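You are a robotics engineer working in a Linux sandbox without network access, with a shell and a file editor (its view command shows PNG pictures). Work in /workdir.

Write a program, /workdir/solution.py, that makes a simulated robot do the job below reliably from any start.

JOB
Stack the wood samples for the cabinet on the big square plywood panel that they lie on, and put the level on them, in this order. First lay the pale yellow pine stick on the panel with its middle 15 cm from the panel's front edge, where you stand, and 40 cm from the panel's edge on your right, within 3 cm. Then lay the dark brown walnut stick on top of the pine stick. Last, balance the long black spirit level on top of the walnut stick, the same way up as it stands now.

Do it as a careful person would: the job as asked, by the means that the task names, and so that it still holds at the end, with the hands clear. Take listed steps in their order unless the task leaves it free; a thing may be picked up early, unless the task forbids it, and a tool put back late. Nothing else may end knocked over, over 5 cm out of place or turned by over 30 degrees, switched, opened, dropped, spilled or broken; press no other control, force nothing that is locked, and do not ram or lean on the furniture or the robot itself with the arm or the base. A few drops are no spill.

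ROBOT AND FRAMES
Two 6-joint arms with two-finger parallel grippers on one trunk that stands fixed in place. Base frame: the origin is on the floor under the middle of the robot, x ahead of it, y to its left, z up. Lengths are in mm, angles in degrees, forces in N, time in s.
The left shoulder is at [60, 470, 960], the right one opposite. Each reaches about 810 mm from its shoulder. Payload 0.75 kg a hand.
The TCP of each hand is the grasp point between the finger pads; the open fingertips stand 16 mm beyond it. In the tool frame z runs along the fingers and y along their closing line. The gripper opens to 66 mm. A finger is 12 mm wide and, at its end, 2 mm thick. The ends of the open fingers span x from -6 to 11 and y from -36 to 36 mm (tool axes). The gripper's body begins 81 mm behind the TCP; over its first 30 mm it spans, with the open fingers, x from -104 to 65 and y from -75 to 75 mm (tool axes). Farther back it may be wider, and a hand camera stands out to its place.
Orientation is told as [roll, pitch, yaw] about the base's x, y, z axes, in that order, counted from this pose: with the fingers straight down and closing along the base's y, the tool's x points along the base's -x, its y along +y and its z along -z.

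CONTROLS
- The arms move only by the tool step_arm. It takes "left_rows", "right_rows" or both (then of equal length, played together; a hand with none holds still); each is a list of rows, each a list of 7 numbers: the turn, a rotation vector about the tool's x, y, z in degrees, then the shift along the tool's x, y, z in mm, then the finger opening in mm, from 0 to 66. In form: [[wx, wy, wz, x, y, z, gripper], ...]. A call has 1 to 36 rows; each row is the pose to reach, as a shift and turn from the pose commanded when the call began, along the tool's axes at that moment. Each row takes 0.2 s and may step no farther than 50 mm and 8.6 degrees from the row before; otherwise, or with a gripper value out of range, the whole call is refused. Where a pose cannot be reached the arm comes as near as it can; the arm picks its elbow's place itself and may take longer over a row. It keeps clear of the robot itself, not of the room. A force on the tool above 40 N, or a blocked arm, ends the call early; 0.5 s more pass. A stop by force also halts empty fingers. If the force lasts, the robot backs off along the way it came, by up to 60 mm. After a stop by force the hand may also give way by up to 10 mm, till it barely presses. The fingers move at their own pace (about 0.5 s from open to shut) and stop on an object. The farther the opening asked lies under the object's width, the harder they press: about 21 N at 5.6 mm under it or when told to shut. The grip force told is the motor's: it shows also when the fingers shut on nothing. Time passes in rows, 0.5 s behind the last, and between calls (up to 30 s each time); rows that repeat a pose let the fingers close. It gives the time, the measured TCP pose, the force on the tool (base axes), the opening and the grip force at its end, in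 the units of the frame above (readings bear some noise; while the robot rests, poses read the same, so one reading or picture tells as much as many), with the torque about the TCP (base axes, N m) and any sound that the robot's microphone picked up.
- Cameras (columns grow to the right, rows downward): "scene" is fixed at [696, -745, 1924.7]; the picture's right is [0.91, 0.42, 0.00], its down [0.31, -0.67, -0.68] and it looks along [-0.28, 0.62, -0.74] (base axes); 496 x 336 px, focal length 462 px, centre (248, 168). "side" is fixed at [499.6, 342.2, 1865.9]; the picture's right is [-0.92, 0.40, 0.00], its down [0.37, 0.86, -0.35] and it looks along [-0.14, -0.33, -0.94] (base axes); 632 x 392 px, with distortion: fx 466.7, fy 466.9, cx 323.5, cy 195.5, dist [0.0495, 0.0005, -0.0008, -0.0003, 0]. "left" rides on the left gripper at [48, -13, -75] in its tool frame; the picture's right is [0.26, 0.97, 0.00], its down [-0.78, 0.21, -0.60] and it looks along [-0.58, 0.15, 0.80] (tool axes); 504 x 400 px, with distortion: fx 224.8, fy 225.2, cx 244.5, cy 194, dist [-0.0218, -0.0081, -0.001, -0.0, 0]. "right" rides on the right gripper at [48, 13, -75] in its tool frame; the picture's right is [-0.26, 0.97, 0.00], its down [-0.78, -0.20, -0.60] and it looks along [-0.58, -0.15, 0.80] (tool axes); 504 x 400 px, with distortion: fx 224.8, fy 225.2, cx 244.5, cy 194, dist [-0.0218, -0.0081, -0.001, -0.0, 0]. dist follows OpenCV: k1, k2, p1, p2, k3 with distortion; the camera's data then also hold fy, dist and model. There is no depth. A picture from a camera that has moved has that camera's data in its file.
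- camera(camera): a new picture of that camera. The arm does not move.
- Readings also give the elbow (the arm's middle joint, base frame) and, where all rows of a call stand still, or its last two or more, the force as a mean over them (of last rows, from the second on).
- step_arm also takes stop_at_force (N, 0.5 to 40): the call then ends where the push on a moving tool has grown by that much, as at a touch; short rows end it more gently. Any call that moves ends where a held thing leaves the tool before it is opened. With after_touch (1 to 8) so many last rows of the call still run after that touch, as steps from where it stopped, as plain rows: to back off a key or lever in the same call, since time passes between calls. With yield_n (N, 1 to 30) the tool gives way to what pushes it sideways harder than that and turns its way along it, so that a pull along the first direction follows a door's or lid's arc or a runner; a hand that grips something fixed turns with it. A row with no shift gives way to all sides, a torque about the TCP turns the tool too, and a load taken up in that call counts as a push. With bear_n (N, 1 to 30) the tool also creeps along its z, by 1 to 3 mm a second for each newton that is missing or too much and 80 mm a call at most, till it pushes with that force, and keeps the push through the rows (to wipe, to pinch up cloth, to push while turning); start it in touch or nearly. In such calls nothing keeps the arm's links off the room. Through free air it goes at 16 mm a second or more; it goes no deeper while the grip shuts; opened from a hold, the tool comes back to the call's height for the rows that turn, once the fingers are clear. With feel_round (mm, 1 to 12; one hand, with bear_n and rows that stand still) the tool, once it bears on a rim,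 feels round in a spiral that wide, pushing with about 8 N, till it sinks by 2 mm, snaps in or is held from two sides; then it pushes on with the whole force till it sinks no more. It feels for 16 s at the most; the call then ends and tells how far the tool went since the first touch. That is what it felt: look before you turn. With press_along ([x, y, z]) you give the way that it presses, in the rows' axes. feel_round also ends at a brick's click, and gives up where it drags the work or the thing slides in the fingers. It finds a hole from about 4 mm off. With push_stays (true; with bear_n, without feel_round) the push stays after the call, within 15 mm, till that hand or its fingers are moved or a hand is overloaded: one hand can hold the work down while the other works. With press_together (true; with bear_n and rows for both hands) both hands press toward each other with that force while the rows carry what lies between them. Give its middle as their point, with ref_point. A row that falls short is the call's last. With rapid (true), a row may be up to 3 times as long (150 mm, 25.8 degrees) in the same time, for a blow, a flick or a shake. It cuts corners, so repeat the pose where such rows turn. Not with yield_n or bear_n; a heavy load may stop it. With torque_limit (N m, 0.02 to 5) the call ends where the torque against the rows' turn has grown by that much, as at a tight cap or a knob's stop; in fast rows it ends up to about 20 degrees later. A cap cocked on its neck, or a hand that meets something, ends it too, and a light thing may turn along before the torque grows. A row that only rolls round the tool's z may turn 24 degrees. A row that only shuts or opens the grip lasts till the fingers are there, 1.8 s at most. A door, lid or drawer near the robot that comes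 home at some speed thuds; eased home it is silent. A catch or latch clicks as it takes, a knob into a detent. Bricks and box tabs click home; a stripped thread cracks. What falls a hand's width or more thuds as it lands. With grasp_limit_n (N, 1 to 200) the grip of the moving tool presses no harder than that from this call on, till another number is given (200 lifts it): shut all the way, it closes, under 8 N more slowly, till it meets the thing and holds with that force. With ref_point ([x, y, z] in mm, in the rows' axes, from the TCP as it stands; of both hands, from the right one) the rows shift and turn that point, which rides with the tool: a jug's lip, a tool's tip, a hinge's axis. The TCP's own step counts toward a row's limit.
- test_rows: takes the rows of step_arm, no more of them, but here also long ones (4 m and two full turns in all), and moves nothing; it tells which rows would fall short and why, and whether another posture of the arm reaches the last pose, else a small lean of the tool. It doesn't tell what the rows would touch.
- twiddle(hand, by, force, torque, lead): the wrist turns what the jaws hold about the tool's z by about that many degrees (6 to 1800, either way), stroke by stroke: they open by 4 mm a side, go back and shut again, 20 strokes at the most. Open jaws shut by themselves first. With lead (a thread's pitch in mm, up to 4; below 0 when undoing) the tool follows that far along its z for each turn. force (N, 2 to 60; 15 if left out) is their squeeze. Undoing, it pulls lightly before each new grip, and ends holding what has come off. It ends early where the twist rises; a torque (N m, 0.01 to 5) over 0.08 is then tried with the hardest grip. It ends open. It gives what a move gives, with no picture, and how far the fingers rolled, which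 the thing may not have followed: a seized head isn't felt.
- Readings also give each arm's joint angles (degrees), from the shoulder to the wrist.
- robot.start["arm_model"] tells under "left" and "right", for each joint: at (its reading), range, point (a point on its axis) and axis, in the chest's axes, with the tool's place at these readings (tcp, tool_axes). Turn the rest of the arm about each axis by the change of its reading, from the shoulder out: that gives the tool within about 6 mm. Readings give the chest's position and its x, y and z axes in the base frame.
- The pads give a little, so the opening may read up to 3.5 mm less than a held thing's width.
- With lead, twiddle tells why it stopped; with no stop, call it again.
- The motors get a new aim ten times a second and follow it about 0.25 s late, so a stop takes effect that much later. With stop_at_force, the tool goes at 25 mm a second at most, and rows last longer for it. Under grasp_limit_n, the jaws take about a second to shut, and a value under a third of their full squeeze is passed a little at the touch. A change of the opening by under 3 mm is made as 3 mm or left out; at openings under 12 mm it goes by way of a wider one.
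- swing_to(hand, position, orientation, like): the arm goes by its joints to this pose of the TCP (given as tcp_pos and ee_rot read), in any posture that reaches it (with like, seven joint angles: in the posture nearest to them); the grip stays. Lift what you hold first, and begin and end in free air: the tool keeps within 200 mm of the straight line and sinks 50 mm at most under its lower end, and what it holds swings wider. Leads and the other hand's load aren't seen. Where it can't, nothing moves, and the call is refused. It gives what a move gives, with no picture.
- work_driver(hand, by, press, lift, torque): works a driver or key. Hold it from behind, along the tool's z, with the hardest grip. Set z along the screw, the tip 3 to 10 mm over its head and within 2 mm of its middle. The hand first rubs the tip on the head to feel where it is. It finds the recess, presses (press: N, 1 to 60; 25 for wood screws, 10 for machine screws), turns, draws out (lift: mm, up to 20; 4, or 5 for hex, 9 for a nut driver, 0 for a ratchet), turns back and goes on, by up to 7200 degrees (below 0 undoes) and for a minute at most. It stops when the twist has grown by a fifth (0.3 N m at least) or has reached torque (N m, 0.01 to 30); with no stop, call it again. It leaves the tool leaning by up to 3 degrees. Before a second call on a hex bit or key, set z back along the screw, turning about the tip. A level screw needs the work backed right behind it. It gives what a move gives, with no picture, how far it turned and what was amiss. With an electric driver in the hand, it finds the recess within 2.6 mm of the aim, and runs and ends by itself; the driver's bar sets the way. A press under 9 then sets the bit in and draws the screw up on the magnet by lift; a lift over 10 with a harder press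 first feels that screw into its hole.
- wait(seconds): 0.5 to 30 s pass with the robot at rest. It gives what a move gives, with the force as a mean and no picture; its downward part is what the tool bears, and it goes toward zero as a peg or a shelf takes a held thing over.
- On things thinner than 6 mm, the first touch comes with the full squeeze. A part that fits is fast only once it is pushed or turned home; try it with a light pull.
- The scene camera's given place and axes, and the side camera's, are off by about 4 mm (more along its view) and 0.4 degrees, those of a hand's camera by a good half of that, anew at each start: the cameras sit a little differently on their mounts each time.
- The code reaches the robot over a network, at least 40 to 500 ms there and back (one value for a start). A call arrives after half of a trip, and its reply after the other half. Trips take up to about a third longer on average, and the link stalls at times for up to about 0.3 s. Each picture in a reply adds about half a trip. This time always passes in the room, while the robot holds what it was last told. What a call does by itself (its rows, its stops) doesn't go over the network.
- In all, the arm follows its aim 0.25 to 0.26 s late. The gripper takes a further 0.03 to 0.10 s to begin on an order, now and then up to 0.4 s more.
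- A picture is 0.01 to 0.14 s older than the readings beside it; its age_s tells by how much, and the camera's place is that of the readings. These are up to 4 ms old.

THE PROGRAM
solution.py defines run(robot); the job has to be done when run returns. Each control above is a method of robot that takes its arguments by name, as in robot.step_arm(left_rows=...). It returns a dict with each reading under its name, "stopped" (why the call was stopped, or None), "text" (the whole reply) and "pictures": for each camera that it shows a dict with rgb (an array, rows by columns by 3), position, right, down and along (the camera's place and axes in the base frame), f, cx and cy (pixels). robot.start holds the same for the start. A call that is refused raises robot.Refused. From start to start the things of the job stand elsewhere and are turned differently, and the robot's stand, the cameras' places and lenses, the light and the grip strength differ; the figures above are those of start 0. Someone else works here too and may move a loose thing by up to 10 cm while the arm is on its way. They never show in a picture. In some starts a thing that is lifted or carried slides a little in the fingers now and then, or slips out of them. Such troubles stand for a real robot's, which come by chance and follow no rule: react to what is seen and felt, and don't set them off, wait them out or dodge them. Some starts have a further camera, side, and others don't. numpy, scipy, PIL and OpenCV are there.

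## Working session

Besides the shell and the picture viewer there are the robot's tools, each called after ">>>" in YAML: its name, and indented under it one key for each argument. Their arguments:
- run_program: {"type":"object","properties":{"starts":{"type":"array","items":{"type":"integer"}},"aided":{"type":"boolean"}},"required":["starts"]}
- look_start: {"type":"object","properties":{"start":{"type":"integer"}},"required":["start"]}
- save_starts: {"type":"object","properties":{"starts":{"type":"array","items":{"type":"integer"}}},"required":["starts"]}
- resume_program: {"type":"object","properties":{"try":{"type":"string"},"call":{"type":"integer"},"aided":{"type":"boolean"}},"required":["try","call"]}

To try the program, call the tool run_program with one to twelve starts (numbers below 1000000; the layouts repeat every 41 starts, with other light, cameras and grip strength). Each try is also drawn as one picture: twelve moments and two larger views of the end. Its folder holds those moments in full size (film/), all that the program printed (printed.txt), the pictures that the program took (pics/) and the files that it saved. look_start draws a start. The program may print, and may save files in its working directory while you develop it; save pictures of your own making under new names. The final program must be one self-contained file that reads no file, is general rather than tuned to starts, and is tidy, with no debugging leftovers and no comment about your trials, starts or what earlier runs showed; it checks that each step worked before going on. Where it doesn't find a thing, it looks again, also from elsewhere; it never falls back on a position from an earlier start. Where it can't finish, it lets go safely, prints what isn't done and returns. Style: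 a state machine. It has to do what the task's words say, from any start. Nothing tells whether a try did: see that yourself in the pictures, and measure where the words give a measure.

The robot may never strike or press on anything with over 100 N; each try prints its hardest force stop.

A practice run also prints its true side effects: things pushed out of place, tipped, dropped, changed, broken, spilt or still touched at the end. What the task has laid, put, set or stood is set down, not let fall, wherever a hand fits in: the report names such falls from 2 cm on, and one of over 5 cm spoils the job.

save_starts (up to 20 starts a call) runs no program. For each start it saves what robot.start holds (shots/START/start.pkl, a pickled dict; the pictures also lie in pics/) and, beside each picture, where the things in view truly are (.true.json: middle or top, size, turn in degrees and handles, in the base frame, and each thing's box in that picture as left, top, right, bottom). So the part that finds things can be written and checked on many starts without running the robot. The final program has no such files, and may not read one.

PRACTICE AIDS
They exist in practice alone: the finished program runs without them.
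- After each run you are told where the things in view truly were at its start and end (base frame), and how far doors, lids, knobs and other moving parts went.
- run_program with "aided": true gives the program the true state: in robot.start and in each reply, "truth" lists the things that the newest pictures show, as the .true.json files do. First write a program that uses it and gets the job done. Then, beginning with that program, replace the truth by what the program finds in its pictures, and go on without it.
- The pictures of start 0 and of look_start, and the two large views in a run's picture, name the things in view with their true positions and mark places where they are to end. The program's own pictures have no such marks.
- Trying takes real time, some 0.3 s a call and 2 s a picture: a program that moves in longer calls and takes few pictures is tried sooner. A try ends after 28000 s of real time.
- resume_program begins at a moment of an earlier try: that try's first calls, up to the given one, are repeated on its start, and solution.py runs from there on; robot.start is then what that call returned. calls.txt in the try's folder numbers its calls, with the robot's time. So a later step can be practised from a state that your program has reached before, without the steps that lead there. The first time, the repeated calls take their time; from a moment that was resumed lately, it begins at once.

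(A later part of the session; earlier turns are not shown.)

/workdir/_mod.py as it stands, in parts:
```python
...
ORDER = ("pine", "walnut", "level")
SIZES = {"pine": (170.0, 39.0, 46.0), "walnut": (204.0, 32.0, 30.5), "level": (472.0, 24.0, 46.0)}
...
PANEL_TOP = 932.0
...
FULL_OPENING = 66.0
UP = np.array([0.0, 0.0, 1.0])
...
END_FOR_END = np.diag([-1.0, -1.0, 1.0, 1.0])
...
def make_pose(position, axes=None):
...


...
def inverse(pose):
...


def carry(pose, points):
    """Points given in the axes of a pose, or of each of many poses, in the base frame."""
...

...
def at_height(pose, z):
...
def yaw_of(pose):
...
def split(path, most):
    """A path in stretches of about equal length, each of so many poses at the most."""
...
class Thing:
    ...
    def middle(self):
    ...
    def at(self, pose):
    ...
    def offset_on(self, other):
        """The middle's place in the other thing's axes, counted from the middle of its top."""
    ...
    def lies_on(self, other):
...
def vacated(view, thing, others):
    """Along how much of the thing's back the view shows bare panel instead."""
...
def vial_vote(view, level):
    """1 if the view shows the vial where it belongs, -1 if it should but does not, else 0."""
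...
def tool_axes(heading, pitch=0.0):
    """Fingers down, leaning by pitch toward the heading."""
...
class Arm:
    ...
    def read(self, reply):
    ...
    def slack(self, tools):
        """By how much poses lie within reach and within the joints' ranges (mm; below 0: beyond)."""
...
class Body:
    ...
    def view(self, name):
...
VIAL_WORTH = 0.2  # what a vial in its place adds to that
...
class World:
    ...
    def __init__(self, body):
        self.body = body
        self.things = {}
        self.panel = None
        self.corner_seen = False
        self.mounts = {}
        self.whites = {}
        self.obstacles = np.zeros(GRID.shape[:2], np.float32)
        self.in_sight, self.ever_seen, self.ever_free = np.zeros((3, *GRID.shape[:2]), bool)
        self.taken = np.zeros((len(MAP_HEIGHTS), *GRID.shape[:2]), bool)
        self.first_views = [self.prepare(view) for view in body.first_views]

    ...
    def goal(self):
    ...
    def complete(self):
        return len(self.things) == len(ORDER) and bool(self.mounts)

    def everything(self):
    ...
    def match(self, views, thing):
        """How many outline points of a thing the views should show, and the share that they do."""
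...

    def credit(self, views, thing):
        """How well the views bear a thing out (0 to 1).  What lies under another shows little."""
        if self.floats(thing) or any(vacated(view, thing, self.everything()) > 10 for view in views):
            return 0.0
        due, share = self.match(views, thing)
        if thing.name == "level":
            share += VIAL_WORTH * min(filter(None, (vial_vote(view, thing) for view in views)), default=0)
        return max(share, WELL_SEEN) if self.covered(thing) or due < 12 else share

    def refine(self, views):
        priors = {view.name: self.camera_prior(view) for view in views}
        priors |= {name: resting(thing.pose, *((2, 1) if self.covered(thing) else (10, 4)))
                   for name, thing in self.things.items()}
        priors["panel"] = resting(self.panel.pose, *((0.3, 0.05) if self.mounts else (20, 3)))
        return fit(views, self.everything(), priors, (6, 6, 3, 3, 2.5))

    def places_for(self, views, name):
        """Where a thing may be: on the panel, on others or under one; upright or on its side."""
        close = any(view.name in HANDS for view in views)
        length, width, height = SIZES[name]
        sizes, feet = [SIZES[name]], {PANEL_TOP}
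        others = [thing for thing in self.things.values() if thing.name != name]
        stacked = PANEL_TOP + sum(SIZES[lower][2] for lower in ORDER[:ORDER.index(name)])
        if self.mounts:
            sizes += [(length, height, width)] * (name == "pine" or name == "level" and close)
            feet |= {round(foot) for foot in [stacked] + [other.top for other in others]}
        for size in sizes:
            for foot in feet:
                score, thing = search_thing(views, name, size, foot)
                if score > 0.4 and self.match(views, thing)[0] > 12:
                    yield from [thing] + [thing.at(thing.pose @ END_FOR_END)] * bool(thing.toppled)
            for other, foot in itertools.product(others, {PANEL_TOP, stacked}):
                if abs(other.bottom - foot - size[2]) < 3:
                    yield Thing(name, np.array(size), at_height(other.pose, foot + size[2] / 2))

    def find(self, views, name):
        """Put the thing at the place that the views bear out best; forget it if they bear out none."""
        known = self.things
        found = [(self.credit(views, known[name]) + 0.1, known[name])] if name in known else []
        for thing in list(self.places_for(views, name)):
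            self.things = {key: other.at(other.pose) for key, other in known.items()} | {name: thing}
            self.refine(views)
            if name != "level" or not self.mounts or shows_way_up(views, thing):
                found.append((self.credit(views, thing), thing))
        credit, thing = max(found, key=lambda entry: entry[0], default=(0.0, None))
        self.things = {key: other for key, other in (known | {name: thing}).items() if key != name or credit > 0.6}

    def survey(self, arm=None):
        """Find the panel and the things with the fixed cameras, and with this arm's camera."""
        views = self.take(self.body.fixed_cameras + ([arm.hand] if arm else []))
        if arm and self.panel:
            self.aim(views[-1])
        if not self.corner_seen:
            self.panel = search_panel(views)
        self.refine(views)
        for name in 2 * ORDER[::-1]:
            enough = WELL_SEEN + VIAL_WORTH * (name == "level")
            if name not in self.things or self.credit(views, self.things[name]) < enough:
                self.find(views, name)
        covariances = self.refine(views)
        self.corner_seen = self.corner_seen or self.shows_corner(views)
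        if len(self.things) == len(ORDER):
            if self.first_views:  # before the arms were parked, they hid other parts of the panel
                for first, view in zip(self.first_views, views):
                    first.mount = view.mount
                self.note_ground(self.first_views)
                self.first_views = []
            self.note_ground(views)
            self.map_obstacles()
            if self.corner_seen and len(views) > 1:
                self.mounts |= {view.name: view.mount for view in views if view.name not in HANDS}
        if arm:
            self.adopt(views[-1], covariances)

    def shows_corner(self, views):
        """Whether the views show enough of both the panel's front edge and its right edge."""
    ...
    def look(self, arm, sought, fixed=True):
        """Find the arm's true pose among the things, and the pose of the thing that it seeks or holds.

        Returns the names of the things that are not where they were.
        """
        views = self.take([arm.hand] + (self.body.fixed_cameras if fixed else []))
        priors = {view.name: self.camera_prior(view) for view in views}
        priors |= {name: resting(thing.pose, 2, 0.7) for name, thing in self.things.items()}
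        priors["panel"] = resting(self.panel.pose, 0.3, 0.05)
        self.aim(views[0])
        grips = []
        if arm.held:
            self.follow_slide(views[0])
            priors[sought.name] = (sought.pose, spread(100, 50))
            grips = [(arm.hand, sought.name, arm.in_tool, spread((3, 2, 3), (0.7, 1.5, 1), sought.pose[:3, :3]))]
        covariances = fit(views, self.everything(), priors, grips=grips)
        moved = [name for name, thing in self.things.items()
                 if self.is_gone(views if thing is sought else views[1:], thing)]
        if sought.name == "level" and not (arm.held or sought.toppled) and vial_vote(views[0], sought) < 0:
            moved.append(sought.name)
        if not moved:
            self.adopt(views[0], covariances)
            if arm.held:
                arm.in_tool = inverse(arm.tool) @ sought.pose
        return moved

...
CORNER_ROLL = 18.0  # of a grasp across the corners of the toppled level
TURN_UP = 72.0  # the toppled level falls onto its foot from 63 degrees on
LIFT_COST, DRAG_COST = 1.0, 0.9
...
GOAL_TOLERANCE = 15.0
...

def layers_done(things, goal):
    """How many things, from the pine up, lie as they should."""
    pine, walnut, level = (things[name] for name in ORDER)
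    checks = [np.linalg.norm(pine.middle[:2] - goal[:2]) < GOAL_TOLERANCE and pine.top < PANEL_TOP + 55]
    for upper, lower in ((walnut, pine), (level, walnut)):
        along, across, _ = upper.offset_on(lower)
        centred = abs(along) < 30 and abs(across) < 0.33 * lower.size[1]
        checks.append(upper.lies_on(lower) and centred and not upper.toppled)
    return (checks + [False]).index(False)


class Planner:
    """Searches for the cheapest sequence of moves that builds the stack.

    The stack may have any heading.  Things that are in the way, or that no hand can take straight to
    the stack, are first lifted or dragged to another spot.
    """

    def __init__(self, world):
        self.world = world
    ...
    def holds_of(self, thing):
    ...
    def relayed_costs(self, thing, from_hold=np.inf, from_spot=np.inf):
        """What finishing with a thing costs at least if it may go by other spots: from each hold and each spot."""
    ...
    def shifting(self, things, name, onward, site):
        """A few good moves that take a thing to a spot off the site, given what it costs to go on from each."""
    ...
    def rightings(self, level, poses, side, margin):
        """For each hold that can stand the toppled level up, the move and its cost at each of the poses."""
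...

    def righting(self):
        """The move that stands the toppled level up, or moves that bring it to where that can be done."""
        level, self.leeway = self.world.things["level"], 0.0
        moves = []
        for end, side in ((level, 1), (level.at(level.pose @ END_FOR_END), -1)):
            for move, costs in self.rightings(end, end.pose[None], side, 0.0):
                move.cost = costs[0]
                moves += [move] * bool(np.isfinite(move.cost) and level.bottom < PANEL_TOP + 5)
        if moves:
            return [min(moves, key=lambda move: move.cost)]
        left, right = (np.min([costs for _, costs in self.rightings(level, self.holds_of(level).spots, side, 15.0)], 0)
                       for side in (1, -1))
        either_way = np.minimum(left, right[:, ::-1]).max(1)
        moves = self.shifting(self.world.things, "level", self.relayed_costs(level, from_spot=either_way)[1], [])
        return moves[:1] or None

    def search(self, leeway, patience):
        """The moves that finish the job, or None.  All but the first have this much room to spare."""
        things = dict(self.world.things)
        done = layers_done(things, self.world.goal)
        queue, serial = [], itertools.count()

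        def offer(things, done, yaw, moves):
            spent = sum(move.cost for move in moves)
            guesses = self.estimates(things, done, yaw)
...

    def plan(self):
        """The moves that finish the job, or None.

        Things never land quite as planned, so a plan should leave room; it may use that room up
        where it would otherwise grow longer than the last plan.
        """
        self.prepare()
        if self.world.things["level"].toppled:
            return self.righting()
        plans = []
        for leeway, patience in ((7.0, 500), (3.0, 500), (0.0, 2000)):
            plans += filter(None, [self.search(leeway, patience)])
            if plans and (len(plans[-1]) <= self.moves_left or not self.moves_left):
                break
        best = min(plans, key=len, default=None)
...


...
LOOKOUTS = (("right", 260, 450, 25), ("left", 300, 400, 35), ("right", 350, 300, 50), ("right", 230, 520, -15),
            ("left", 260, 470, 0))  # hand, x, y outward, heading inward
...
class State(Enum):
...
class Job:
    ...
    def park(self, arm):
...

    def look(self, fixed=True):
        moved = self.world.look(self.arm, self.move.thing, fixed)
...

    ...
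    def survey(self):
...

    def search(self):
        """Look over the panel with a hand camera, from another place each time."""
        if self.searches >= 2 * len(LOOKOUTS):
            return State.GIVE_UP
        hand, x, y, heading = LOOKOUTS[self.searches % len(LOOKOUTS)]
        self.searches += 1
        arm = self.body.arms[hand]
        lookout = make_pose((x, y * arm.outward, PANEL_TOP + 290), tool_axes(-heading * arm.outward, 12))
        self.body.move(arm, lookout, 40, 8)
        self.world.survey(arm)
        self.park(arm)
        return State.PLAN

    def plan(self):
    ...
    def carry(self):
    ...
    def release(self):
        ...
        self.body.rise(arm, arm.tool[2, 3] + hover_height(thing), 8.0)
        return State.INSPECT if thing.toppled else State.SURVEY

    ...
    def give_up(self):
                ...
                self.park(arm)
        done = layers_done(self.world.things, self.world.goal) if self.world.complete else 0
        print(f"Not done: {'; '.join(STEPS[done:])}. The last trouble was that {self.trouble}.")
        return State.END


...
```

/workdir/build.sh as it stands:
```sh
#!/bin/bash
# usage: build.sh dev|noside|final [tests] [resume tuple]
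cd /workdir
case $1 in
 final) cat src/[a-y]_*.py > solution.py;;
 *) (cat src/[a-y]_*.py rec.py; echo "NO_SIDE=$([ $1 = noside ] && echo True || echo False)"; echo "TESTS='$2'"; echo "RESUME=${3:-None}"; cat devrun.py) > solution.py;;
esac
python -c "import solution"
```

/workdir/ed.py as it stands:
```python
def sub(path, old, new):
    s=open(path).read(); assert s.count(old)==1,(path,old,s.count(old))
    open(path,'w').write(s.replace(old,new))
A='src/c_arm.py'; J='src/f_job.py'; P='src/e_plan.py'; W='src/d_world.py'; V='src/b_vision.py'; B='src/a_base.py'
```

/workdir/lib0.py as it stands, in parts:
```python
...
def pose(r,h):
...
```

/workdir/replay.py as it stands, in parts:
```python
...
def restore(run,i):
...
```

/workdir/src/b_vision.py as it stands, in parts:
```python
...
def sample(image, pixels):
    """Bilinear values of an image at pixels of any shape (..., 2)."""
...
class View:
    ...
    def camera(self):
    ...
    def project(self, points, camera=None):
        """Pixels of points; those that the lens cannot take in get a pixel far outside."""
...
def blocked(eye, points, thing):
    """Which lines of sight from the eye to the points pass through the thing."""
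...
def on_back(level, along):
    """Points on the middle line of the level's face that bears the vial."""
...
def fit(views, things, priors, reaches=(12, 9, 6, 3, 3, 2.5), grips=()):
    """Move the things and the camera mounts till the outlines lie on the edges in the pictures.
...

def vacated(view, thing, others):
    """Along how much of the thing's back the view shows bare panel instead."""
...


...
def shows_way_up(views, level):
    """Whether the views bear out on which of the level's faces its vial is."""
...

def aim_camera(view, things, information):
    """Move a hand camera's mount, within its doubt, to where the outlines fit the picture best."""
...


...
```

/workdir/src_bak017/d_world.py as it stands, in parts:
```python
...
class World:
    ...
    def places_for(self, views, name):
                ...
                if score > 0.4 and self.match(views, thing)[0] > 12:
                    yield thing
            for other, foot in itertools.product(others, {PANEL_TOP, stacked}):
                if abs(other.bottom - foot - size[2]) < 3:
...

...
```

```bash
cd /workdir; export OMP_NUM_THREADS=1; grep -n "SURVEY\[" runs/020_start83/trace.txt | tail -14 | cut -c1-220; cat > t27.py <<'EOF'
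"""survey of a snapshot with the level forgotten, then plan"""
from replay import *
import _mod
from t8 import describe,picture
import time
ims=[]
for spec in sys.argv[1:]:
    run,i=spec.split(':')
    w,go,T,name=restore(run,int(i)); w.things.pop('level',None)
    sw=_mod.shows_way_up; pf=w.places_for
    def shows(views,t):
        r=sw(views,t); print('   ',t.size,t.middle,round(float(yaw_of(t.pose))),'way',r,[vial_vote(v,t) for v in views],[vial_vote(v,t.at(t.pose@END_FOR_END)) for v in views],'share %.2f'%w.match(views,t)[1],'credit %.2f'%w.credit(views,t),[vacated(v,t,w.everything()) for v in views]); return r
    _mod.shows_way_up=shows
    t0=time.time(); go(); _mod.shows_way_up=sw
    print(spec,'%.1fs'%(time.time()-t0),{n:(t.middle,t.size[1],round(float(yaw_of(t.pose)),1)) for n,t in w.things.items()},T['level'].middle,yaw_of(T['level'].pose))
EOF
python t27.py 020_start83:21 020_start83:23 020_start83:24 020_start83:25
```

```text
106: SURVEY[10] 0.2s corner True goal [404.7 -26.9] l(519,-121,955|98.5) w(323,-254,947|60.4) p(407,-29,955|-91.4)  TRUTH p(407,-30,955|269.0 t0.0) w(324,-255,947|-119.0 t0.0) l(521,-123,955|98.0 t0.0)
154: SURVEY[16] 0.3s corner True goal [404.5 -26.9] l(519,-121,955|98.5) w(407,-29,993|89.2) p(406,-28,955|-91.5)  TRUTH p(407,-30,955|268.0 t0.0) w(407,-28,993|-91.0 t0.0) l(521,-123,955|98.0 t0.0)
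192: SURVEY[19] 8.6s corner True goal [404.5 -26.8] w(403,-28,993|87.1) p(406,-31,955|-91.4)  TRUTH p(407,-30,955|268.0 t0.0) w(404,-27,993|-93.0 t0.0) l(500,-116,944|99.0 t90.0)
196: SURVEY[20] 3.7s corner True goal [404.7 -26.8] w(404,-29,993|87.2) p(406,-29,955|-91.4)  TRUTH p(407,-30,955|268.0 t0.0) w(404,-27,993|-93.0 t0.0) l(500,-116,944|99.0 t90.0)
200: SURVEY[21] 9.6s corner True goal [404.6 -26.9] w(404,-29,993|87.1) p(406,-29,955|-91.5)  TRUTH p(407,-30,955|268.0 t0.0) w(404,-27,993|-93.0 t0.0) l(500,-116,944|99.0 t90.0)
205: SURVEY[22] 9.9s corner True goal [404.5 -26.8] w(404,-29,993|87.1) p(406,-28,955|-91.5)  TRUTH p(407,-30,955|268.0 t0.0) w(404,-27,993|-93.0 t0.0) l(500,-116,944|99.0 t90.0)
210: SURVEY[23] 10.3s corner True goal [404.5 -26.8] w(404,-29,993|87.1) p(406,-28,955|-91.5)  TRUTH p(407,-30,955|268.0 t0.0) w(404,-27,993|-93.0 t0.0) l(500,-116,944|99.0 t90.0)
215: SURVEY[24] 10.9s corner True goal [404.5 -26.9] w(404,-29,993|87.2) p(406,-28,955|-91.6)  TRUTH p(407,-30,955|268.0 t0.0) w(404,-27,993|-93.0 t0.0) l(500,-116,944|99.0 t90.0)
220: SURVEY[25] 11.4s corner True goal [404.5 -26.8] w(404,-29,993|87.1) p(406,-28,955|-91.5)  TRUTH p(407,-30,955|268.0 t0.0) w(404,-27,993|-93.0 t0.0) l(500,-116,944|99.0 t90.0)
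225: SURVEY[26] 10.6s corner True goal [404.7 -26.8] w(404,-29,993|87.1) p(406,-28,955|-91.6)  TRUTH p(407,-30,955|268.0 t0.0) w(404,-27,993|-93.0 t0.0) l(500,-116,944|99.0 t90.0)
230: SURVEY[27] 10.7s corner True goal [404.7 -26.8] w(404,-29,993|87.1) p(406,-28,955|-91.5)  TRUTH p(407,-30,955|268.0 t0.0) w(404,-27,993|-93.0 t0.0) l(500,-116,944|99.0 t90.0)
235: SURVEY[28] 12.3s corner True goal [404.6 -26.8] w(404,-29,993|87.1) p(406,-28,955|-91.6)  TRUTH p(407,-30,955|268.0 t0.0) w(404,-27,993|-93.0 t0.0) l(500,-116,944|99.0 t90.0)
240: SURVEY[29] 11.8s corner True goal [404.6 -26.9] w(404,-29,993|87.2) p(406,-28,955|-91.5)  TRUTH p(407,-30,955|268.0 t0.0) w(404,-27,993|-93.0 t0.0) l(500,-116,944|99.0 t90.0)
245: SURVEY[30] 11.3s corner True goal [404.6 -26.8] w(404,-29,993|87.1) p(406,-28,955|-91.5)  TRUTH p(407,-30,955|268.0 t0.0) w(404,-27,993|-93.0 t0.0) l(500,-116,944|99.0 t90.0)
    [472.  24.  46.] [ 527.9 -124.1 1031. ] 99 way False [-1, 0] [-1, 0] share 0.56 credit 0.00 [np.float64(54.0), np.float64(0.0)]
    [472.  24.  46.] [ 532.  -147.3 1032. ] 99 way False [-1, 0] [-1, 0] share 0.51 credit 0.00 [np.float64(42.0), np.float64(0.0)]
    [472.  24.  46.] [ 524.9 -147.3 1001. ] 99 way False [-1, 0] [-1, 0] share 0.54 credit 0.00 [np.float64(22.0), np.float64(152.0)]
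    [472.  24.  46.] [ 508.1 -110.9  955. ] 99 way False [-1, 0] [-1, 0] share 0.87 credit 0.67 [np.float64(8.0), np.float64(0.0)]
    [472.  24.  46.] [403.7 -28.8 955. ] 87 way False [-1, 0] [-1, 0] share 0.00 credit 0.00 [np.float64(218.0), np.float64(0.0)]
    [472.  46.  24.] [ 520.3 -144.6 1020. ] 99 way False [0, 0] [0, 0] share 0.51 credit 0.00 [np.float64(30.0), np.float64(146.0)]
    [472.  46.  24.] [ 520.3 -144.6 1020. ] -81 way False [0, 0] [0, 0] share 0.51 credit 0.00 [np.float64(30.0), np.float64(146.0)]
    [472.  46.  24.] [ 525.9 -177.  1021. ] 99 way False [0, 0] [0, 0] share 0.50 credit 0.00 [np.float64(42.0), np.float64(174.0)]
    [472.  46.  24.] [ 525.9 -177.1 1021. ] -81 way False [0, 0] [0, 0] share 0.50 credit 0.00 [np.float64(42.0), np.float64(176.0)]
    [472.  46.  24.] [ 514.8 -153.2  990. ] 99 way False [0, 0] [0, 0] share 0.54 credit 0.00 [np.float64(22.0), np.float64(150.0)]
    [472.  46.  24.] [ 514.8 -153.1  990. ] -81 way False [0, 0] [0, 0] share 0.55 credit 0.00 [np.float64(22.0), np.float64(150.0)]
    [472.  46.  24.] [ 497.5 -112.7  944. ] 99 way False [0, 0] [0, 0] share 1.00 credit 1.00 [np.float64(0.0), np.float64(0.0)]
    [472.  46.  24.] [ 497.5 -112.7  944. ] -81 way False [0, 0] [0, 0] share 1.00 credit 1.00 [np.float64(0.0), np.float64(0.0)]
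    [472.  24.  46.] [ 527.9 -124.1 1031. ] 99 way False [-1, 0] [-1, 0] share 0.55 credit 0.00 [np.float64(54.0), np.float64(0.0)]
    [472.  24.  46.] [ 532.  -147.3 1032. ] 99 way False [-1, 0] [-1, 0] share 0.51 credit 0.00 [np.float64(42.0), np.float64(0.0)]
    [472.  24.  46.] [ 524.9 -147.3 1001. ] 99 way False [-1, 0] [-1, 0] share 0.54 credit 0.00 [np.float64(22.0), np.float64(152.0)]
    [472.  24.  46.] [ 508.1 -110.9  955. ] 99 way False [-1, 0] [-1, 0] share 0.87 credit 0.67 [np.float64(8.0), np.float64(0.0)]
    [472.  24.  46.] [403.7 -28.8 955. ] 87 way False [-1, 0] [-1, 0] share 0.00 credit 0.00 [np.float64(218.0), np.float64(0.0)]
    [472.  46.  24.] [ 520.3 -144.6 1020. ] 99 way False [0, 0] [0, 0] share 0.51 credit 0.00 [np.float64(30.0), np.float64(146.0)]
    [472.  46.  24.] [ 520.3 -144.6 1020. ] -81 way False [0, 0] [0, 0] share 0.51 credit 0.00 [np.float64(30.0), np.float64(146.0)]
    [472.  46.  24.] [ 525.9 -177.  1021. ] 99 way False [0, 0] [0, 0] share 0.50 credit 0.00 [np.float64(42.0), np.float64(176.0)]
    [472.  46.  24.] [ 525.9 -177.1 1021. ] -81 way False [0, 0] [0, 0] share 0.50 credit 0.00 [np.float64(42.0), np.float64(176.0)]
    [472.  46.  24.] [ 514.8 -153.2  990. ] 99 way False [0, 0] [0, 0] share 0.54 credit 0.00 [np.float64(22.0), np.float64(150.0)]
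    [472.  46.  24.] [ 514.8 -153.1  990. ] -81 way False [0, 0] [0, 0] share 0.55 credit 0.00 [np.float64(22.0), np.float64(150.0)]
    [472.  46.  24.] [ 497.5 -112.6  944. ] 99 way False [0, 0] [0, 0] share 1.00 credit 1.00 [np.float64(0.0), np.float64(0.0)]
    [472.  46.  24.] [ 497.5 -112.7  944. ] -81 way False [0, 0] [0, 0] share 1.00 credit 1.00 [np.float64(0.0), np.float64(0.0)]
020_start83:21 15.5s {'walnut': (array([403.7, -28.8, 993.3]), np.float64(32.0), 87.1), 'pine': (array([405.9, -28.5, 955.1]), np.float64(39.0), -91.5)} [ 500. -116.  944.] 99.0
    [472.  24.  46.] [ 527.9 -123.8 1031. ] 99 way False [-1, -1] [-1, -1] share 0.40 credit 0.00 [np.float64(56.0), np.float64(300.0)]
    [472.  24.  46.] [ 528.1 -123.9 1032. ] 99 way False [-1, -1] [-1, -1] share 0.41 credit 0.00 [np.float64(56.0), np.float64(300.0)]
    [472.  24.  46.] [ 524.9 -147.3 1001. ] 99 way False [-1, -1] [-1, -1] share 0.37 credit 0.00 [np.float64(22.0), np.float64(346.0)]
    [472.  24.  46.] [ 508.  -110.2  955. ] 99 way False [-1, -1] [-1, -1] share 0.87 credit 0.67 [np.float64(8.0), np.float64(0.0)]
    [472.  24.  46.] [403.7 -28.8 955. ] 87 way False [-1, 0] [-1, 0] share 0.00 credit 0.00 [np.float64(218.0), np.float64(116.0)]
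    [472.  46.  24.] [ 525.6 -176.5 1020. ] 99 way False [0, -1] [0, 0] share 0.37 credit 0.00 [np.float64(40.0), np.float64(358.0)]
    [472.  46.  24.] [ 525.6 -176.6 1020. ] -81 way True [0, 0] [0, -1] share 0.37 credit 0.00 [np.float64(40.0), np.float64(358.0)]
    [472.  46.  24.] [ 526.  -177.2 1021. ] 99 way False [0, -1] [0, 0] share 0.37 credit 0.00 [np.float64(42.0), np.float64(360.0)]
    [472.  46.  24.] [ 526.  -177.3 1021. ] -81 way True [0, 0] [0, -1] share 0.37 credit 0.00 [np.float64(42.0), np.float64(360.0)]
    [472.  46.  24.] [257.6 392.  990. ] 90 way False [0, 0] [0, 0] share 0.88 credit 0.00 [np.float64(0.0), np.float64(0.0)]
    [472.  46.  24.] [257.6 392.  990. ] -90 way False [0, 0] [0, 0] share 0.89 credit 0.00 [np.float64(0.0), np.float64(0.0)]
    [472.  46.  24.] [ 497.5 -113.2  944. ] 99 way False [0, 0] [0, 0] share 0.96 credit 0.96 [np.float64(0.0), np.float64(0.0)]
    [472.  46.  24.] [ 497.5 -113.2  944. ] -81 way False [0, 0] [0, 0] share 0.96 credit 0.96 [np.float64(0.0), np.float64(0.0)]
    [472.  24.  46.] [ 527.9 -124.1 1031. ] 99 way False [-1, -1] [-1, -1] share 0.41 credit 0.00 [np.float64(54.0), np.float64(300.0)]
    [472.  24.  46.] [ 528.2 -124.3 1032. ] 99 way False [-1, -1] [-1, -1] share 0.41 credit 0.00 [np.float64(56.0), np.float64(298.0)]
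    [472.  24.  46.] [ 524.9 -147.3 1001. ] 99 way False [-1, -1] [-1, -1] share 0.37 credit 0.00 [np.float64(22.0), np.float64(346.0)]
    [472.  24.  46.] [ 508.  -110.2  955. ] 99 way False [-1, -1] [-1, -1] share 0.87 credit 0.67 [np.float64(8.0), np.float64(0.0)]
    [472.  24.  46.] [403.7 -28.8 955. ] 87 way False [-1, 0] [-1, 0] share 0.00 credit 0.00 [np.float64(218.0), np.float64(116.0)]
    [472.  46.  24.] [ 525.6 -176.5 1020. ] 99 way False [0, -1] [0, 0] share 0.37 credit 0.00 [np.float64(40.0), np.float64(358.0)]
    [472.  46.  24.] [ 525.6 -176.6 1020. ] -81 way True [0, 0] [0, -1] share 0.37 credit 0.00 [np.float64(40.0), np.float64(358.0)]
    [472.  46.  24.] [ 526.  -177.2 1021. ] 99 way False [0, -1] [0, 0] share 0.37 credit 0.00 [np.float64(42.0), np.float64(360.0)]
    [472.  46.  24.] [ 526.  -177.3 1021. ] -81 way True [0, 0] [0, -1] share 0.37 credit 0.00 [np.float64(42.0), np.float64(360.0)]
    [472.  46.  24.] [257.6 392.  990. ] 90 way False [0, 0] [0, 0] share 0.87 credit 0.00 [np.float64(0.0), np.float64(0.0)]
    [472.  46.  24.] [257.6 392.  990. ] -90 way False [0, 0] [0, 0] share 0.88 credit 0.00 [np.float64(0.0), np.float64(0.0)]
    [472.  46.  24.] [ 497.5 -113.2  944. ] 99 way False [0, 0] [0, 0] share 0.96 credit 0.96 [np.float64(0.0), np.float64(0.0)]
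    [472.  46.  24.] [ 497.5 -113.2  944. ] -81 way False [0, 0] [0, 0] share 0.96 credit 0.96 [np.float64(0.0), np.float64(0.0)]
020_start83:23 15.9s {'walnut': (array([403.7, -28.7, 993.3]), np.float64(32.0), 87.1), 'pine': (array([405.8, -28.2, 955.1]), np.float64(39.0), -91.5)} [ 500. -116.  944.] 99.0
    [472.  24.  46.] [ 527.9 -123.8 1031. ] 99 way False [-1, 0] [-1, 0] share 0.81 credit 0.00 [np.float64(56.0), np.float64(0.0)]
    [472.  24.  46.] [ 528.1 -124.  1032. ] 99 way False [-1, 0] [-1, 0] share 0.81 credit 0.00 [np.float64(56.0), np.float64(0.0)]
    [472.  24.  46.] [ 524.9 -147.4 1001. ] 99 way False [-1, 0] [-1, 0] share 0.77 credit 0.00 [np.float64(22.0), np.float64(30.0)]
    [472.  24.  46.] [ 508.9 -115.1  955. ] 99 way False [-1, 0] [-1, 0] share 0.91 credit 0.71 [np.float64(2.0), np.float64(0.0)]
    [472.  24.  46.] [403.7 -28.7 955. ] 87 way False [-1, 0] [-1, 0] share 0.00 credit 0.00 [np.float64(218.0), np.float64(38.0)]
    [472.  46.  24.] [ 525.6 -176.5 1020. ] 99 way False [0, 0] [0, 0] share 0.73 credit 0.00 [np.float64(40.0), np.float64(14.0)]
    [472.  46.  24.] [ 525.6 -176.6 1020. ] -81 way False [0, 0] [0, 0] share 0.73 credit 0.00 [np.float64(40.0), np.float64(14.0)]
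    [472.  46.  24.] [ 520.5 -144.6 1021. ] 99 way False [0, 0] [0, 0] share 0.72 credit 0.00 [np.float64(30.0), np.float64(14.0)]
    [472.  46.  24.] [ 520.5 -144.6 1021. ] -81 way False [0, 0] [0, 0] share 0.72 credit 0.00 [np.float64(30.0), np.float64(14.0)]
    [472.  46.  24.] [ 514.8 -153.2  990. ] 99 way False [0, 0] [0, 0] share 0.68 credit 0.00 [np.float64(22.0), np.float64(62.0)]
    [472.  46.  24.] [ 514.8 -153.1  990. ] -81 way False [0, 0] [0, 0] share 0.69 credit 0.00 [np.float64(22.0), np.float64(62.0)]
    [472.  46.  24.] [ 497.5 -113.   944. ] 99 way False [0, 0] [0, 0] share 0.96 credit 0.96 [np.float64(0.0), np.float64(0.0)]
    [472.  46.  24.] [ 497.6 -113.1  944. ] -81 way False [0, 0] [0, 0] share 0.96 credit 0.96 [np.float64(0.0), np.float64(0.0)]
    [472.  24.  46.] [ 527.9 -123.7 1031. ] 99 way False [-1, 0] [-1, 0] share 0.81 credit 0.00 [np.float64(56.0), np.float64(0.0)]
    [472.  24.  46.] [ 528.2 -124.3 1032. ] 99 way False [-1, 0] [-1, 0] share 0.81 credit 0.00 [np.float64(56.0), np.float64(0.0)]
    [472.  24.  46.] [ 524.9 -147.3 1001. ] 99 way False [-1, 0] [-1, 0] share 0.77 credit 0.00 [np.float64(22.0), np.float64(30.0)]
    [472.  24.  46.] [ 508.9 -115.1  955. ] 99 way False [-1, 0] [-1, 0] share 0.91 credit 0.71 [np.float64(2.0), np.float64(0.0)]
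    [472.  24.  46.] [403.7 -28.7 955. ] 87 way False [-1, 0] [-1, 0] share 0.00 credit 0.00 [np.float64(218.0), np.float64(38.0)]
    [472.  46.  24.] [ 525.6 -176.5 1020. ] 99 way False [0, 0] [0, 0] share 0.73 credit 0.00 [np.float64(40.0), np.float64(14.0)]
    [472.  46.  24.] [ 525.6 -176.6 1020. ] -81 way False [0, 0] [0, 0] share 0.73 credit 0.00 [np.float64(40.0), np.float64(14.0)]
    [472.  46.  24.] [ 520.5 -144.6 1021. ] 99 way False [0, 0] [0, 0] share 0.72 credit 0.00 [np.float64(30.0), np.float64(14.0)]
    [472.  46.  24.] [ 520.5 -144.6 1021. ] -81 way False [0, 0] [0, 0] share 0.72 credit 0.00 [np.float64(30.0), np.float64(14.0)]
    [472.  46.  24.] [ 514.8 -153.2  990. ] 99 way False [0, 0] [0, 0] share 0.68 credit 0.00 [np.float64(22.0), np.float64(62.0)]
    [472.  46.  24.] [ 514.8 -153.1  990. ] -81 way False [0, 0] [0, 0] share 0.69 credit 0.00 [np.float64(22.0), np.float64(62.0)]
    [472.  46.  24.] [ 497.5 -113.   944. ] 99 way False [0, 0] [0, 0] share 0.96 credit 0.96 [np.float64(0.0), np.float64(0.0)]
    [472.  46.  24.] [ 497.6 -113.1  944. ] -81 way False [0, 0] [0, 0] share 0.96 credit 0.96 [np.float64(0.0), np.float64(0.0)]
020_start83:24 15.5s {'walnut': (array([403.7, -28.7, 993.3]), np.float64(32.0), 87.2), 'pine': (array([405.9, -28.1, 955.1]), np.float64(39.0), -91.6)} [ 500. -116.  944.] 99.0
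    [472.  24.  46.] [ 527.9 -124.2 1031. ] 99 way False [-1, 0] [-1, 0] share 0.82 credit 0.00 [np.float64(54.0), np.float64(0.0)]
    [472.  24.  46.] [ 528.2 -124.3 1032. ] 99 way False [-1, 0] [-1, 0] share 0.82 credit 0.00 [np.float64(56.0), np.float64(0.0)]
    [472.  24.  46.] [ 524.9 -147.3 1001. ] 99 way False [-1, 0] [-1, 0] share 0.79 credit 0.00 [np.float64(22.0), np.float64(0.0)]
    [472.  24.  46.] [ 510.4 -124.1  955. ] 99 way False [-1, 0] [-1, 0] share 0.73 credit 0.53 [np.float64(0.0), np.float64(0.0)]
    [472.  24.  46.] [403.7 -28.7 955. ] 87 way False [-1, 0] [-1, 0] share 0.00 credit 0.00 [np.float64(218.0), np.float64(22.0)]
    [472.  46.  24.] [ 525.6 -176.5 1020. ] 99 way False [0, 0] [0, 0] share 0.74 credit 0.00 [np.float64(40.0), np.float64(0.0)]
    [472.  46.  24.] [ 525.6 -176.6 1020. ] -81 way False [0, 0] [0, 0] share 0.74 credit 0.00 [np.float64(40.0), np.float64(0.0)]
    [472.  46.  24.] [ 526.  -177.2 1021. ] 99 way False [0, 0] [0, 0] share 0.74 credit 0.00 [np.float64(40.0), np.float64(0.0)]
    [472.  46.  24.] [ 526.  -177.3 1021. ] -81 way False [0, 0] [0, 0] share 0.74 credit 0.00 [np.float64(42.0), np.float64(0.0)]
    [472.  46.  24.] [ 514.8 -153.2  990. ] 99 way False [0, 0] [0, 0] share 0.77 credit 0.00 [np.float64(22.0), np.float64(0.0)]
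    [472.  46.  24.] [ 514.8 -153.1  990. ] -81 way False [0, 0] [0, 0] share 0.79 credit 0.00 [np.float64(22.0), np.float64(0.0)]
    [472.  46.  24.] [ 497.6 -112.8  944. ] 99 way False [0, 0] [0, 0] share 0.99 credit 0.99 [np.float64(0.0), np.float64(0.0)]
    [472.  46.  24.] [ 497.6 -112.8  944. ] -81 way False [0, 0] [0, 0] share 0.99 credit 0.99 [np.float64(0.0), np.float64(0.0)]
    [472.  24.  46.] [ 527.9 -124.2 1031. ] 99 way False [-1, 0] [-1, 0] share 0.81 credit 0.00 [np.float64(54.0), np.float64(0.0)]
    [472.  24.  46.] [ 528.2 -124.4 1032. ] 99 way False [-1, 0] [-1, 0] share 0.82 credit 0.00 [np.float64(56.0), np.float64(0.0)]
    [472.  24.  46.] [ 524.9 -147.3 1001. ] 99 way False [-1, 0] [-1, 0] share 0.79 credit 0.00 [np.float64(22.0), np.float64(0.0)]
    [472.  24.  46.] [ 508.3 -111.5  955. ] 99 way False [-1, 0] [-1, 0] share 0.72 credit 0.52 [np.float64(6.0), np.float64(0.0)]
    [472.  24.  46.] [403.7 -28.7 955. ] 87 way False [-1, 0] [-1, 0] share 0.00 credit 0.00 [np.float64(218.0), np.float64(22.0)]
    [472.  46.  24.] [ 525.6 -176.5 1020. ] 99 way False [0, 0] [0, 0] share 0.74 credit 0.00 [np.float64(40.0), np.float64(0.0)]
    [472.  46.  24.] [ 525.6 -176.6 1020. ] -81 way False [0, 0] [0, 0] share 0.74 credit 0.00 [np.float64(40.0), np.float64(0.0)]
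    [472.  46.  24.] [ 526.  -177.2 1021. ] 99 way False [0, 0] [0, 0] share 0.74 credit 0.00 [np.float64(40.0), np.float64(0.0)]
    [472.  46.  24.] [ 526.  -177.3 1021. ] -81 way False [0, 0] [0, 0] share 0.74 credit 0.00 [np.float64(42.0), np.float64(0.0)]
    [472.  46.  24.] [ 514.8 -153.2  990. ] 99 way False [0, 0] [0, 0] share 0.77 credit 0.00 [np.float64(22.0), np.float64(0.0)]
    [472.  46.  24.] [ 514.8 -153.1  990. ] -81 way False [0, 0] [0, 0] share 0.79 credit 0.00 [np.float64(22.0), np.float64(0.0)]
    [472.  46.  24.] [ 497.6 -112.8  944. ] 99 way False [0, 0] [0, 0] share 0.99 credit 0.99 [np.float64(0.0), np.float64(0.0)]
    [472.  46.  24.] [ 497.6 -112.8  944. ] -81 way False [0, 0] [0, 0] share 0.99 credit 0.99 [np.float64(0.0), np.float64(0.0)]
020_start83:25 14.9s {'walnut': (array([403.7, -28.7, 993.3]), np.float64(32.0), 87.1), 'pine': (array([405.9, -28.1, 955.1]), np.float64(39.0), -91.5)} [ 500. -116.  944.] 99.0
```

```bash
cd /workdir; cat > e4.py <<'EOF'
from ed import *
def cut(path,start,end,new):
    a=open(path).read(); i=a.index(start); j=a.index(end,i); open(path,'w').write(a[:i]+new+a[j:])
cut(V,'def vacated(','def aim_camera(','''def in_plain_view(view, points, thing, others):
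    """Which points of a thing are in the picture, hidden neither by the robot nor by the other things."""
    seen = view.shows(view.project(points))
    for other in others:
        if other.name not in (thing.name, "panel"):
            seen &= ~blocked(view.camera[:3, 3], points, other)
    return seen


def vacated(view, thing, others):
    """Along how much of the thing's back the view shows bare panel instead."""
    along = np.arange(-thing.size[0] / 2 + 6, thing.size[0] / 2 - 5, 2.0)
    points = carry(thing.pose, np.c_[along, np.zeros((len(along), 2))] + UP * thing.size[2] / 4)
    bare = sample(view.classes["bare"], view.project(points)) > 0.5
    return 2.0 * np.sum(bare & in_plain_view(view, points, thing, others))


def vial_vote(view, level, others):
    """1 if the view shows the vial where it belongs, -1 if it should but does not, else 0."""
    points = on_back(level, np.linspace(-30, 30, 13))
    sight, outward = view.camera[:3, 3] - points[6], points[6] - level.middle
    breadth = SIZES["level"][1] * view.focal[0] * (sight @ outward) / (sight @ sight) / np.linalg.norm(outward)
    green = sample(view.classes["vial"], view.project(points))
    there, missing = green[4:9].mean() > 0.3 and breadth > 0, green.max() < 0.2 and breadth > 3
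    return int(there) - int(missing) if in_plain_view(view, points[4:9], level, others).all() else 0


''')
sub(W,'''        if sought.name == "level" and not (arm.held or sought.toppled) and vial_vote(views[0], sought) < 0:
            moved.append(sought.name)
''','')
sub(W,'''            share += VIAL_WORTH * min(filter(None, (vial_vote(view, thing) for view in views)), default=0)
''','''            share += VIAL_WORTH * self.vial_verdict(views, thing)
''')
sub(W,'''    def credit(self''','''    def vial_verdict(self, views, level):
        """-1 if a view misses the vial at its place, else 1 if one shows it there, else 0."""
        return min(filter(None, (vial_vote(view, level, self.everything()) for view in views)), default=0)

    def vial_side(self, views, level):
        """On which side of the toppled level its vial is, along its y; 0 if the views cannot tell."""
        return np.sign(self.vial_verdict(views, level) - self.vial_verdict(views, level.at(level.pose @ END_FOR_END)))

    def credit(self''')
sub(W,'''        return fit(views, self.everything(), priors, (6, 6, 3, 3, 2.5))
''','''        covariances = fit(views, self.everything(), priors, (6, 6, 3, 3, 2.5))
        for thing in self.things.values():
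            if thing.toppled and self.vial_side(views, thing) < 0:
                thing.pose = thing.pose @ END_FOR_END
        return covariances
''')
sub(W,'''                    yield from [thing] + [thing.at(thing.pose @ END_FOR_END)] * bool(thing.toppled)
''','''                    yield thing
''')
sub(W,'''            if name != "level" or not self.mounts or shows_way_up(views, thing):
''','''            if name != "level" or not self.mounts or self.vial_verdict(views, thing) >= 0:
''')
sub(W,'''        self.corner_seen = self.corner_seen or self.shows_corner(views)
''','''        self.corner_seen = self.corner_seen or self.shows_corner(views)
        self.vial_hidden = any(thing.toppled and not self.vial_side(views, thing) for thing in self.things.values())
''')
sub(W,'''        self.corner_seen = False
''','''        self.corner_seen = False
        self.vial_hidden = False  # the level lies on its side, and no view tells which way
''')
sub(W,'''and bool(self.mounts)
''','''and bool(self.mounts) and not self.vial_hidden
''')
sub(P,'TURN_UP = 72.0  # the toppled level falls onto its foot from 63 degrees on','TURN_UP = 80.0  # the toppled level falls onto its foot from 63 degrees on, but may lag in the fingers')
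cut(P,'def layers_done(','class Planner','''def layers_done(things, goal):
    """How many things, from the pine up, are known to lie as they should."""
    below = None
    for done, thing in enumerate(map(things.get, ORDER)):
        if not thing or thing.toppled:
            return done
        if below:
            along, across, _ = thing.offset_on(below)
            in_place = thing.lies_on(below) and abs(along) < 30 and abs(across) < 0.33 * below.size[1]
        else:
            in_place = np.linalg.norm(thing.middle[:2] - goal[:2]) < GOAL_TOLERANCE and thing.top < PANEL_TOP + 55
        if not in_place:
            return done
        below = thing
    return len(ORDER)


''')
cut(P,'    def righting(self)','    def search(self','''    def standing_up(self, level, margin):
        """The best move that stands the toppled level up where it lies, as a list of one or none."""
        moves = []
        for end, side in ((level, 1), (level.at(level.pose @ END_FOR_END), -1)):
            for move, costs in self.rightings(end, end.pose[None], side, margin):
                move.cost = costs[0]
                moves += [move] * bool(np.isfinite(move.cost) and level.bottom < PANEL_TOP + 5)
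        return sorted(moves, key=lambda move: move.cost)[:1]

    def righting(self):
        """The fewest moves that stand the toppled level up, or None."""
        things, self.leeway = self.world.things, 0.0
        level = things["level"]
        left, right = (np.min([costs for _, costs in self.rightings(level, self.holds_of(level).spots, side, 15.0)], 0)
                       for side in (1, -1))
        onward = self.relayed_costs(level, from_spot=np.minimum(left, right[:, ::-1]).max(1))[1]
        ways = [([], level)]
        for _ in range(4):
            plans = [moves + [last] for moves, end in ways for last in self.standing_up(end, 10.0 if moves else 0.0)]
            if plans:
                return min(plans, key=lambda moves: sum(move.cost for move in moves))
            ways = [(moves + [move], end.at(move.target @ inverse(move.thing.pose) @ end.pose))
                    for moves, end in ways[:16] for move in self.shifting(things | {"level": end}, "level", onward, [])]
        return None

''')
cut(J,'    def search(self)','    def plan(self)','''    def search(self):
        """Look with a hand camera, from another place each time."""
        if self.searches >= 2 * len(LOOKOUTS):
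            return State.GIVE_UP
        arm, lookout = self.lookout()
        self.searches += 1
        arm.opening = FULL_OPENING
        self.body.move(arm, lookout, 40, 8)
        self.world.survey(arm)
        self.park(arm)
        return State.PLAN

''')
sub(J,'''    def look(self, fixed=True):''','''    def lookout(self):
        """An arm and a pose from which its camera sees the panel, or a long face of the toppled level."""
        if self.world.vial_hidden:
            level, distance = self.world.things["level"], (130, 70)[self.searches % 2]
            facing = [level.pose @ make_pose((0, -side * distance, 0), tool_axes(90 * side)) for side in (1, -1)]
            ways = itertools.product(self.body.arms.values(), [at_height(pose, PANEL_TOP + 170) for pose in facing])
            return max(ways, key=lambda way: way[0].slack(way[1]))
        hand, x, y, heading = LOOKOUTS[self.searches % len(LOOKOUTS)]
        arm = self.body.arms[hand]
        return arm, make_pose((x, y * arm.outward, PANEL_TOP + 290), tool_axes(-heading * arm.outward, 12))

    def look(self, fixed=True):''')
sub(J,'State.INSPECT if thing.toppled else State.SURVEY','State.INSPECT if move.vial_side else State.SURVEY')
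sub(J,'''        done = layers_done(self.world.things, self.world.goal) if self.world.complete else 0
''','''        done = layers_done(self.world.things, self.world.goal) if self.world.corner_seen else 0
''')
EOF
python e4.py; ./build.sh noside; cat t12.py; grep -n "RIGHT" -A45 runs/020_start84/trace.txt | grep -E "STAND|RELEASE|g0 |SET" | cut -c1-130 | head -50
```

```text
"""plan from a snapshot: t12.py RUN idx"""
from replay import *
from t8 import describe,picture
import time
if __name__=='__main__':
    w,go,T,name=restore(sys.argv[1],int(sys.argv[2])); go()
    print({n:(t.middle,round(float(yaw_of(t.pose)),1)) for n,t in w.things.items()})
    P=Planner(w)
    for nm in ('stacking','shifting'):
        def wrapit(f,nm):
            cnt=[0]
            def g(things,done,yaw,*a):
                r=f(things,done,yaw,*a); cnt[0]+=1
                if cnt[0]<=int(sys.argv[3]): print(nm,done,round(float(yaw)),a,P.leeway,[describe(m) for m in r])
                return r
            return g
        setattr(P,nm,wrapit(getattr(P,nm),nm))
    t0=time.time(); moves=P.plan(); print(time.time()-t0,[describe(m) for m in moves or []])
    cv2.imwrite('v/a.png',cv2.resize(picture(w,moves,0),None,fx=3,fy=3,interpolation=0))
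300-   #229 t316 r n4 g0 [470.6, -349.1, 957.6] [-18.6, -12.7, 42.8] F [-11.8, 4.2, 21.3] w 50.2 26.7   
301-STAND_UP 
302-   #230 t318 r n5 g0 [469.7, -352.6, 958.7] [-18.2, -10.9, 42.3] F [-10.6, -1.0, 1.5] w 49.8 25.0   
303-   #231 t319 r n5 g0 [468.2, -353.9, 960.7] [-17.9, -10.0, 42.1] F [-0.5, 1.2, -7.9] w 48.6 23.5   
304-   #232 t321 r n5 g0 [469.8, -351.4, 967.7] [-18.2, -11.1, 43.3] F [4.7, 1.2, -9.3] w 47.5 26.1   
305-   #233 t323 r n3 g0 [469.8, -349.9, 975.2] [-18.4, -12.4, 42.9] F [2.6, 0.0, -12.4] w 47.5 26.1   
306-   #234 t325 r n10 g0 [477.4, -357.3, 998.0] [5.0, -14.8, 38.6] F [-16.2, -2.2, -9.2] w 47.1 25.0   
307-   #235 t328 r n10 g0 [488.1, -372.9, 982.6] [30.2, -10.9, 33.5] F [-18.8, 1.0, -7.4] w 47.1 24.4   
308-   #236 t330 r n10 g0 [498.6, -382.5, 977.9] [54.5, -7.1, 29.8] F [-22.4, 3.8, -6.2] w 47.1 24.3   
309-SET_DOWN [ 1.7 13.1  4.6  0.1 -0.2 -0.4]
310-   #237 t332 r n3 g0 [499.0, -382.9, 977.6] [54.5, -7.4, 29.8] F [3.0, 0.9, 2.1] w 47.1 24.8   
311-   #238 t333 r n3 g0 [497.8, -383.1, 973.0] [54.6, -8.0, 30.1] F [5.9, -1.8, 2.2] w 46.7 24.5   
312-   #239 t334 r n3 g0 [497.0, -382.8, 970.8] [54.7, -8.1, 30.2] F [5.6, 0.7, 2.2] w 46.7 24.2   
313-   #240 t335 r n3 g0 [497.1, -383.1, 968.9] [54.6, -8.5, 30.3] F [1.5, 0.5, 2.6] w 46.7 24.1   
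314-   #241 t336 r n3 g0 [497.1, -383.5, 967.5] [54.8, -8.7, 30.2] F [5.2, -1.5, 7.4] w 46.7 23.7   
315-   #242 t338 r n3 g0 [497.3, -383.9, 967.3] [55.0, -8.9, 29.9] F [4.4, -3.2, 12.6] w 46.7 24.2   
316-RELEASE [ 0.1  4.2  1.8  0.3 -0.6  1.4]
351-   #271 t386 r n4 g0 [467.3, -350.4, 957.8] [-19.2, -12.5, 47.6] F [-2.2, 6.5, 21.1] w 50.2 27.3   
352-STAND_UP 
353-   #272 t388 r n5 g0 [464.1, -357.1, 959.0] [-18.2, -10.2, 46.6] F [-9.0, -0.1, 0.9] w 49.4 25.1   
354-   #273 t389 r n5 g0 [465.2, -357.2, 962.0] [-18.4, -10.0, 47.1] F [-6.8, -3.7, -7.1] w 48.3 22.0   
355-   #274 t391 r n5 g0 [465.4, -349.8, 965.3] [-18.3, -10.8, 48.0] F [2.0, 0.1, -11.7] w 48.3 21.6   
356-   #275 t392 r n4 g0 [467.1, -349.0, 978.5] [-19.4, -12.4, 47.9] F [2.4, 0.5, -12.4] w 47.9 25.1   
357-   #276 t395 r n10 g0 [475.4, -358.8, 997.2] [4.8, -15.1, 42.4] F [-16.5, -1.6, -9.4] w 47.5 24.6   
358-   #277 t398 r n10 g0 [487.4, -371.5, 983.3] [30.2, -11.0, 37.8] F [-19.6, 1.0, -7.4] w 47.1 24.4   
359-   #278 t400 r n10 g0 [497.0, -382.4, 977.8] [54.4, -7.2, 33.8] F [-22.5, 3.8, -5.6] w 47.1 23.8   
360-SET_DOWN [ 1.2 12.4  4.4  0.0  0.0 -0.5]
361-   #279 t401 r n3 g0 [497.2, -382.7, 977.4] [54.4, -7.3, 33.9] F [-9.1, 1.0, -0.7] w 47.1 24.0   
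362-   #280 t403 r n3 g0 [496.2, -382.3, 972.6] [54.5, -7.9, 34.1] F [7.4, -1.1, 1.8] w 47.1 24.5   
363-   #281 t404 r n3 g0 [496.2, -382.0, 970.3] [54.5, -8.3, 34.1] F [6.2, 0.1, 2.0] w 47.1 23.8   
364-   #282 t405 r n3 g0 [495.6, -381.8, 967.6] [54.5, -8.6, 34.3] F [5.5, -1.0, 4.3] w 47.1 23.9   
365-   #283 t406 r n3 g0 [495.8, -382.0, 967.4] [54.7, -8.7, 34.0] F [6.2, -3.1, 9.1] w 47.1 24.1   
366-RELEASE [ 0.8  3.9  0.2  0.1 -0.2  1.0]
397-   #308 t450 r n4 g0 [462.0, -350.7, 959.1] [-17.9, -11.4, 50.2] F [-0.7, 0.0, 5.1] w 49.4 27.4   
398-STAND_UP 
399-   #309 t452 r n5 g0 [458.1, -352.1, 963.1] [-16.8, -9.9, 49.5] F [-5.5, -3.1, -9.0] w 47.9 22.9   
400-   #310 t454 r n5 g0 [461.3, -350.5, 968.9] [-17.3, -10.1, 50.7] F [-1.1, 0.6, -12.6] w 47.9 22.7   
401-   #311 t455 r n3 g0 [462.4, -350.3, 976.1] [-17.7, -11.0, 50.7] F [2.0, 2.0, -12.6] w 47.9 22.0   
402-   #312 t458 r n10 g0 [469.5, -360.1, 1000.7] [5.4, -14.1, 44.8] F [-16.7, -1.5, -8.5] w 47.5 26.5   
403-   #313 t460 r n10 g0 [482.6, -369.4, 989.2] [31.0, -10.2, 40.7] F [-18.7, 0.4, -6.6] w 47.1 26.0   
404-   #314 t463 r n10 g0 [493.9, -378.8, 982.0] [54.9, -6.4, 36.6] F [-22.8, 3.5, -7.1] w 47.1 25.5   
405-SET_DOWN [ 1.2 12.6  4.2 -0.1 -0.2 -0.5]
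406-   #315 t464 r n3 g0 [494.3, -379.1, 981.5] [54.9, -6.6, 36.7] F [-1.6, 0.5, -0.4] w 47.1 25.6   
407-   #316 t465 r n3 g0 [494.1, -379.8, 977.9] [55.0, -7.3, 36.8] F [3.3, -0.2, 0.5] w 47.1 25.9   
408-   #317 t466 r n3 g0 [493.7, -380.0, 975.2] [55.0, -7.7, 37.0] F [4.9, -0.9, 2.2] w 47.1 26.2   
409-   #318 t468 r n3 g0 [492.8, -379.7, 972.2] [55.1, -7.9, 37.1] F [2.7, -0.2, 2.0] w 47.1 25.9   
410-   #319 t469 r n3 g0 [492.4, -379.5, 969.0] [55.0, -8.1, 37.2] F [4.2, -1.1, 3.0] w 47.1 26.2   
411-   #320 t470 r n3 g0 [492.8, -380.0, 967.7] [55.3, -8.2, 36.9] F [8.4, -2.6, 8.2] w 47.1 25.5   
412-   #321 t471 r n3 g0 [492.8, -380.4, 967.5] [55.6, -8.4, 36.6] F [9.4, -5.3, 14.0] w 47.1 26.5   
413-RELEASE [-0.4  0.1  0.3  0.2 -0.8  1.5]
```

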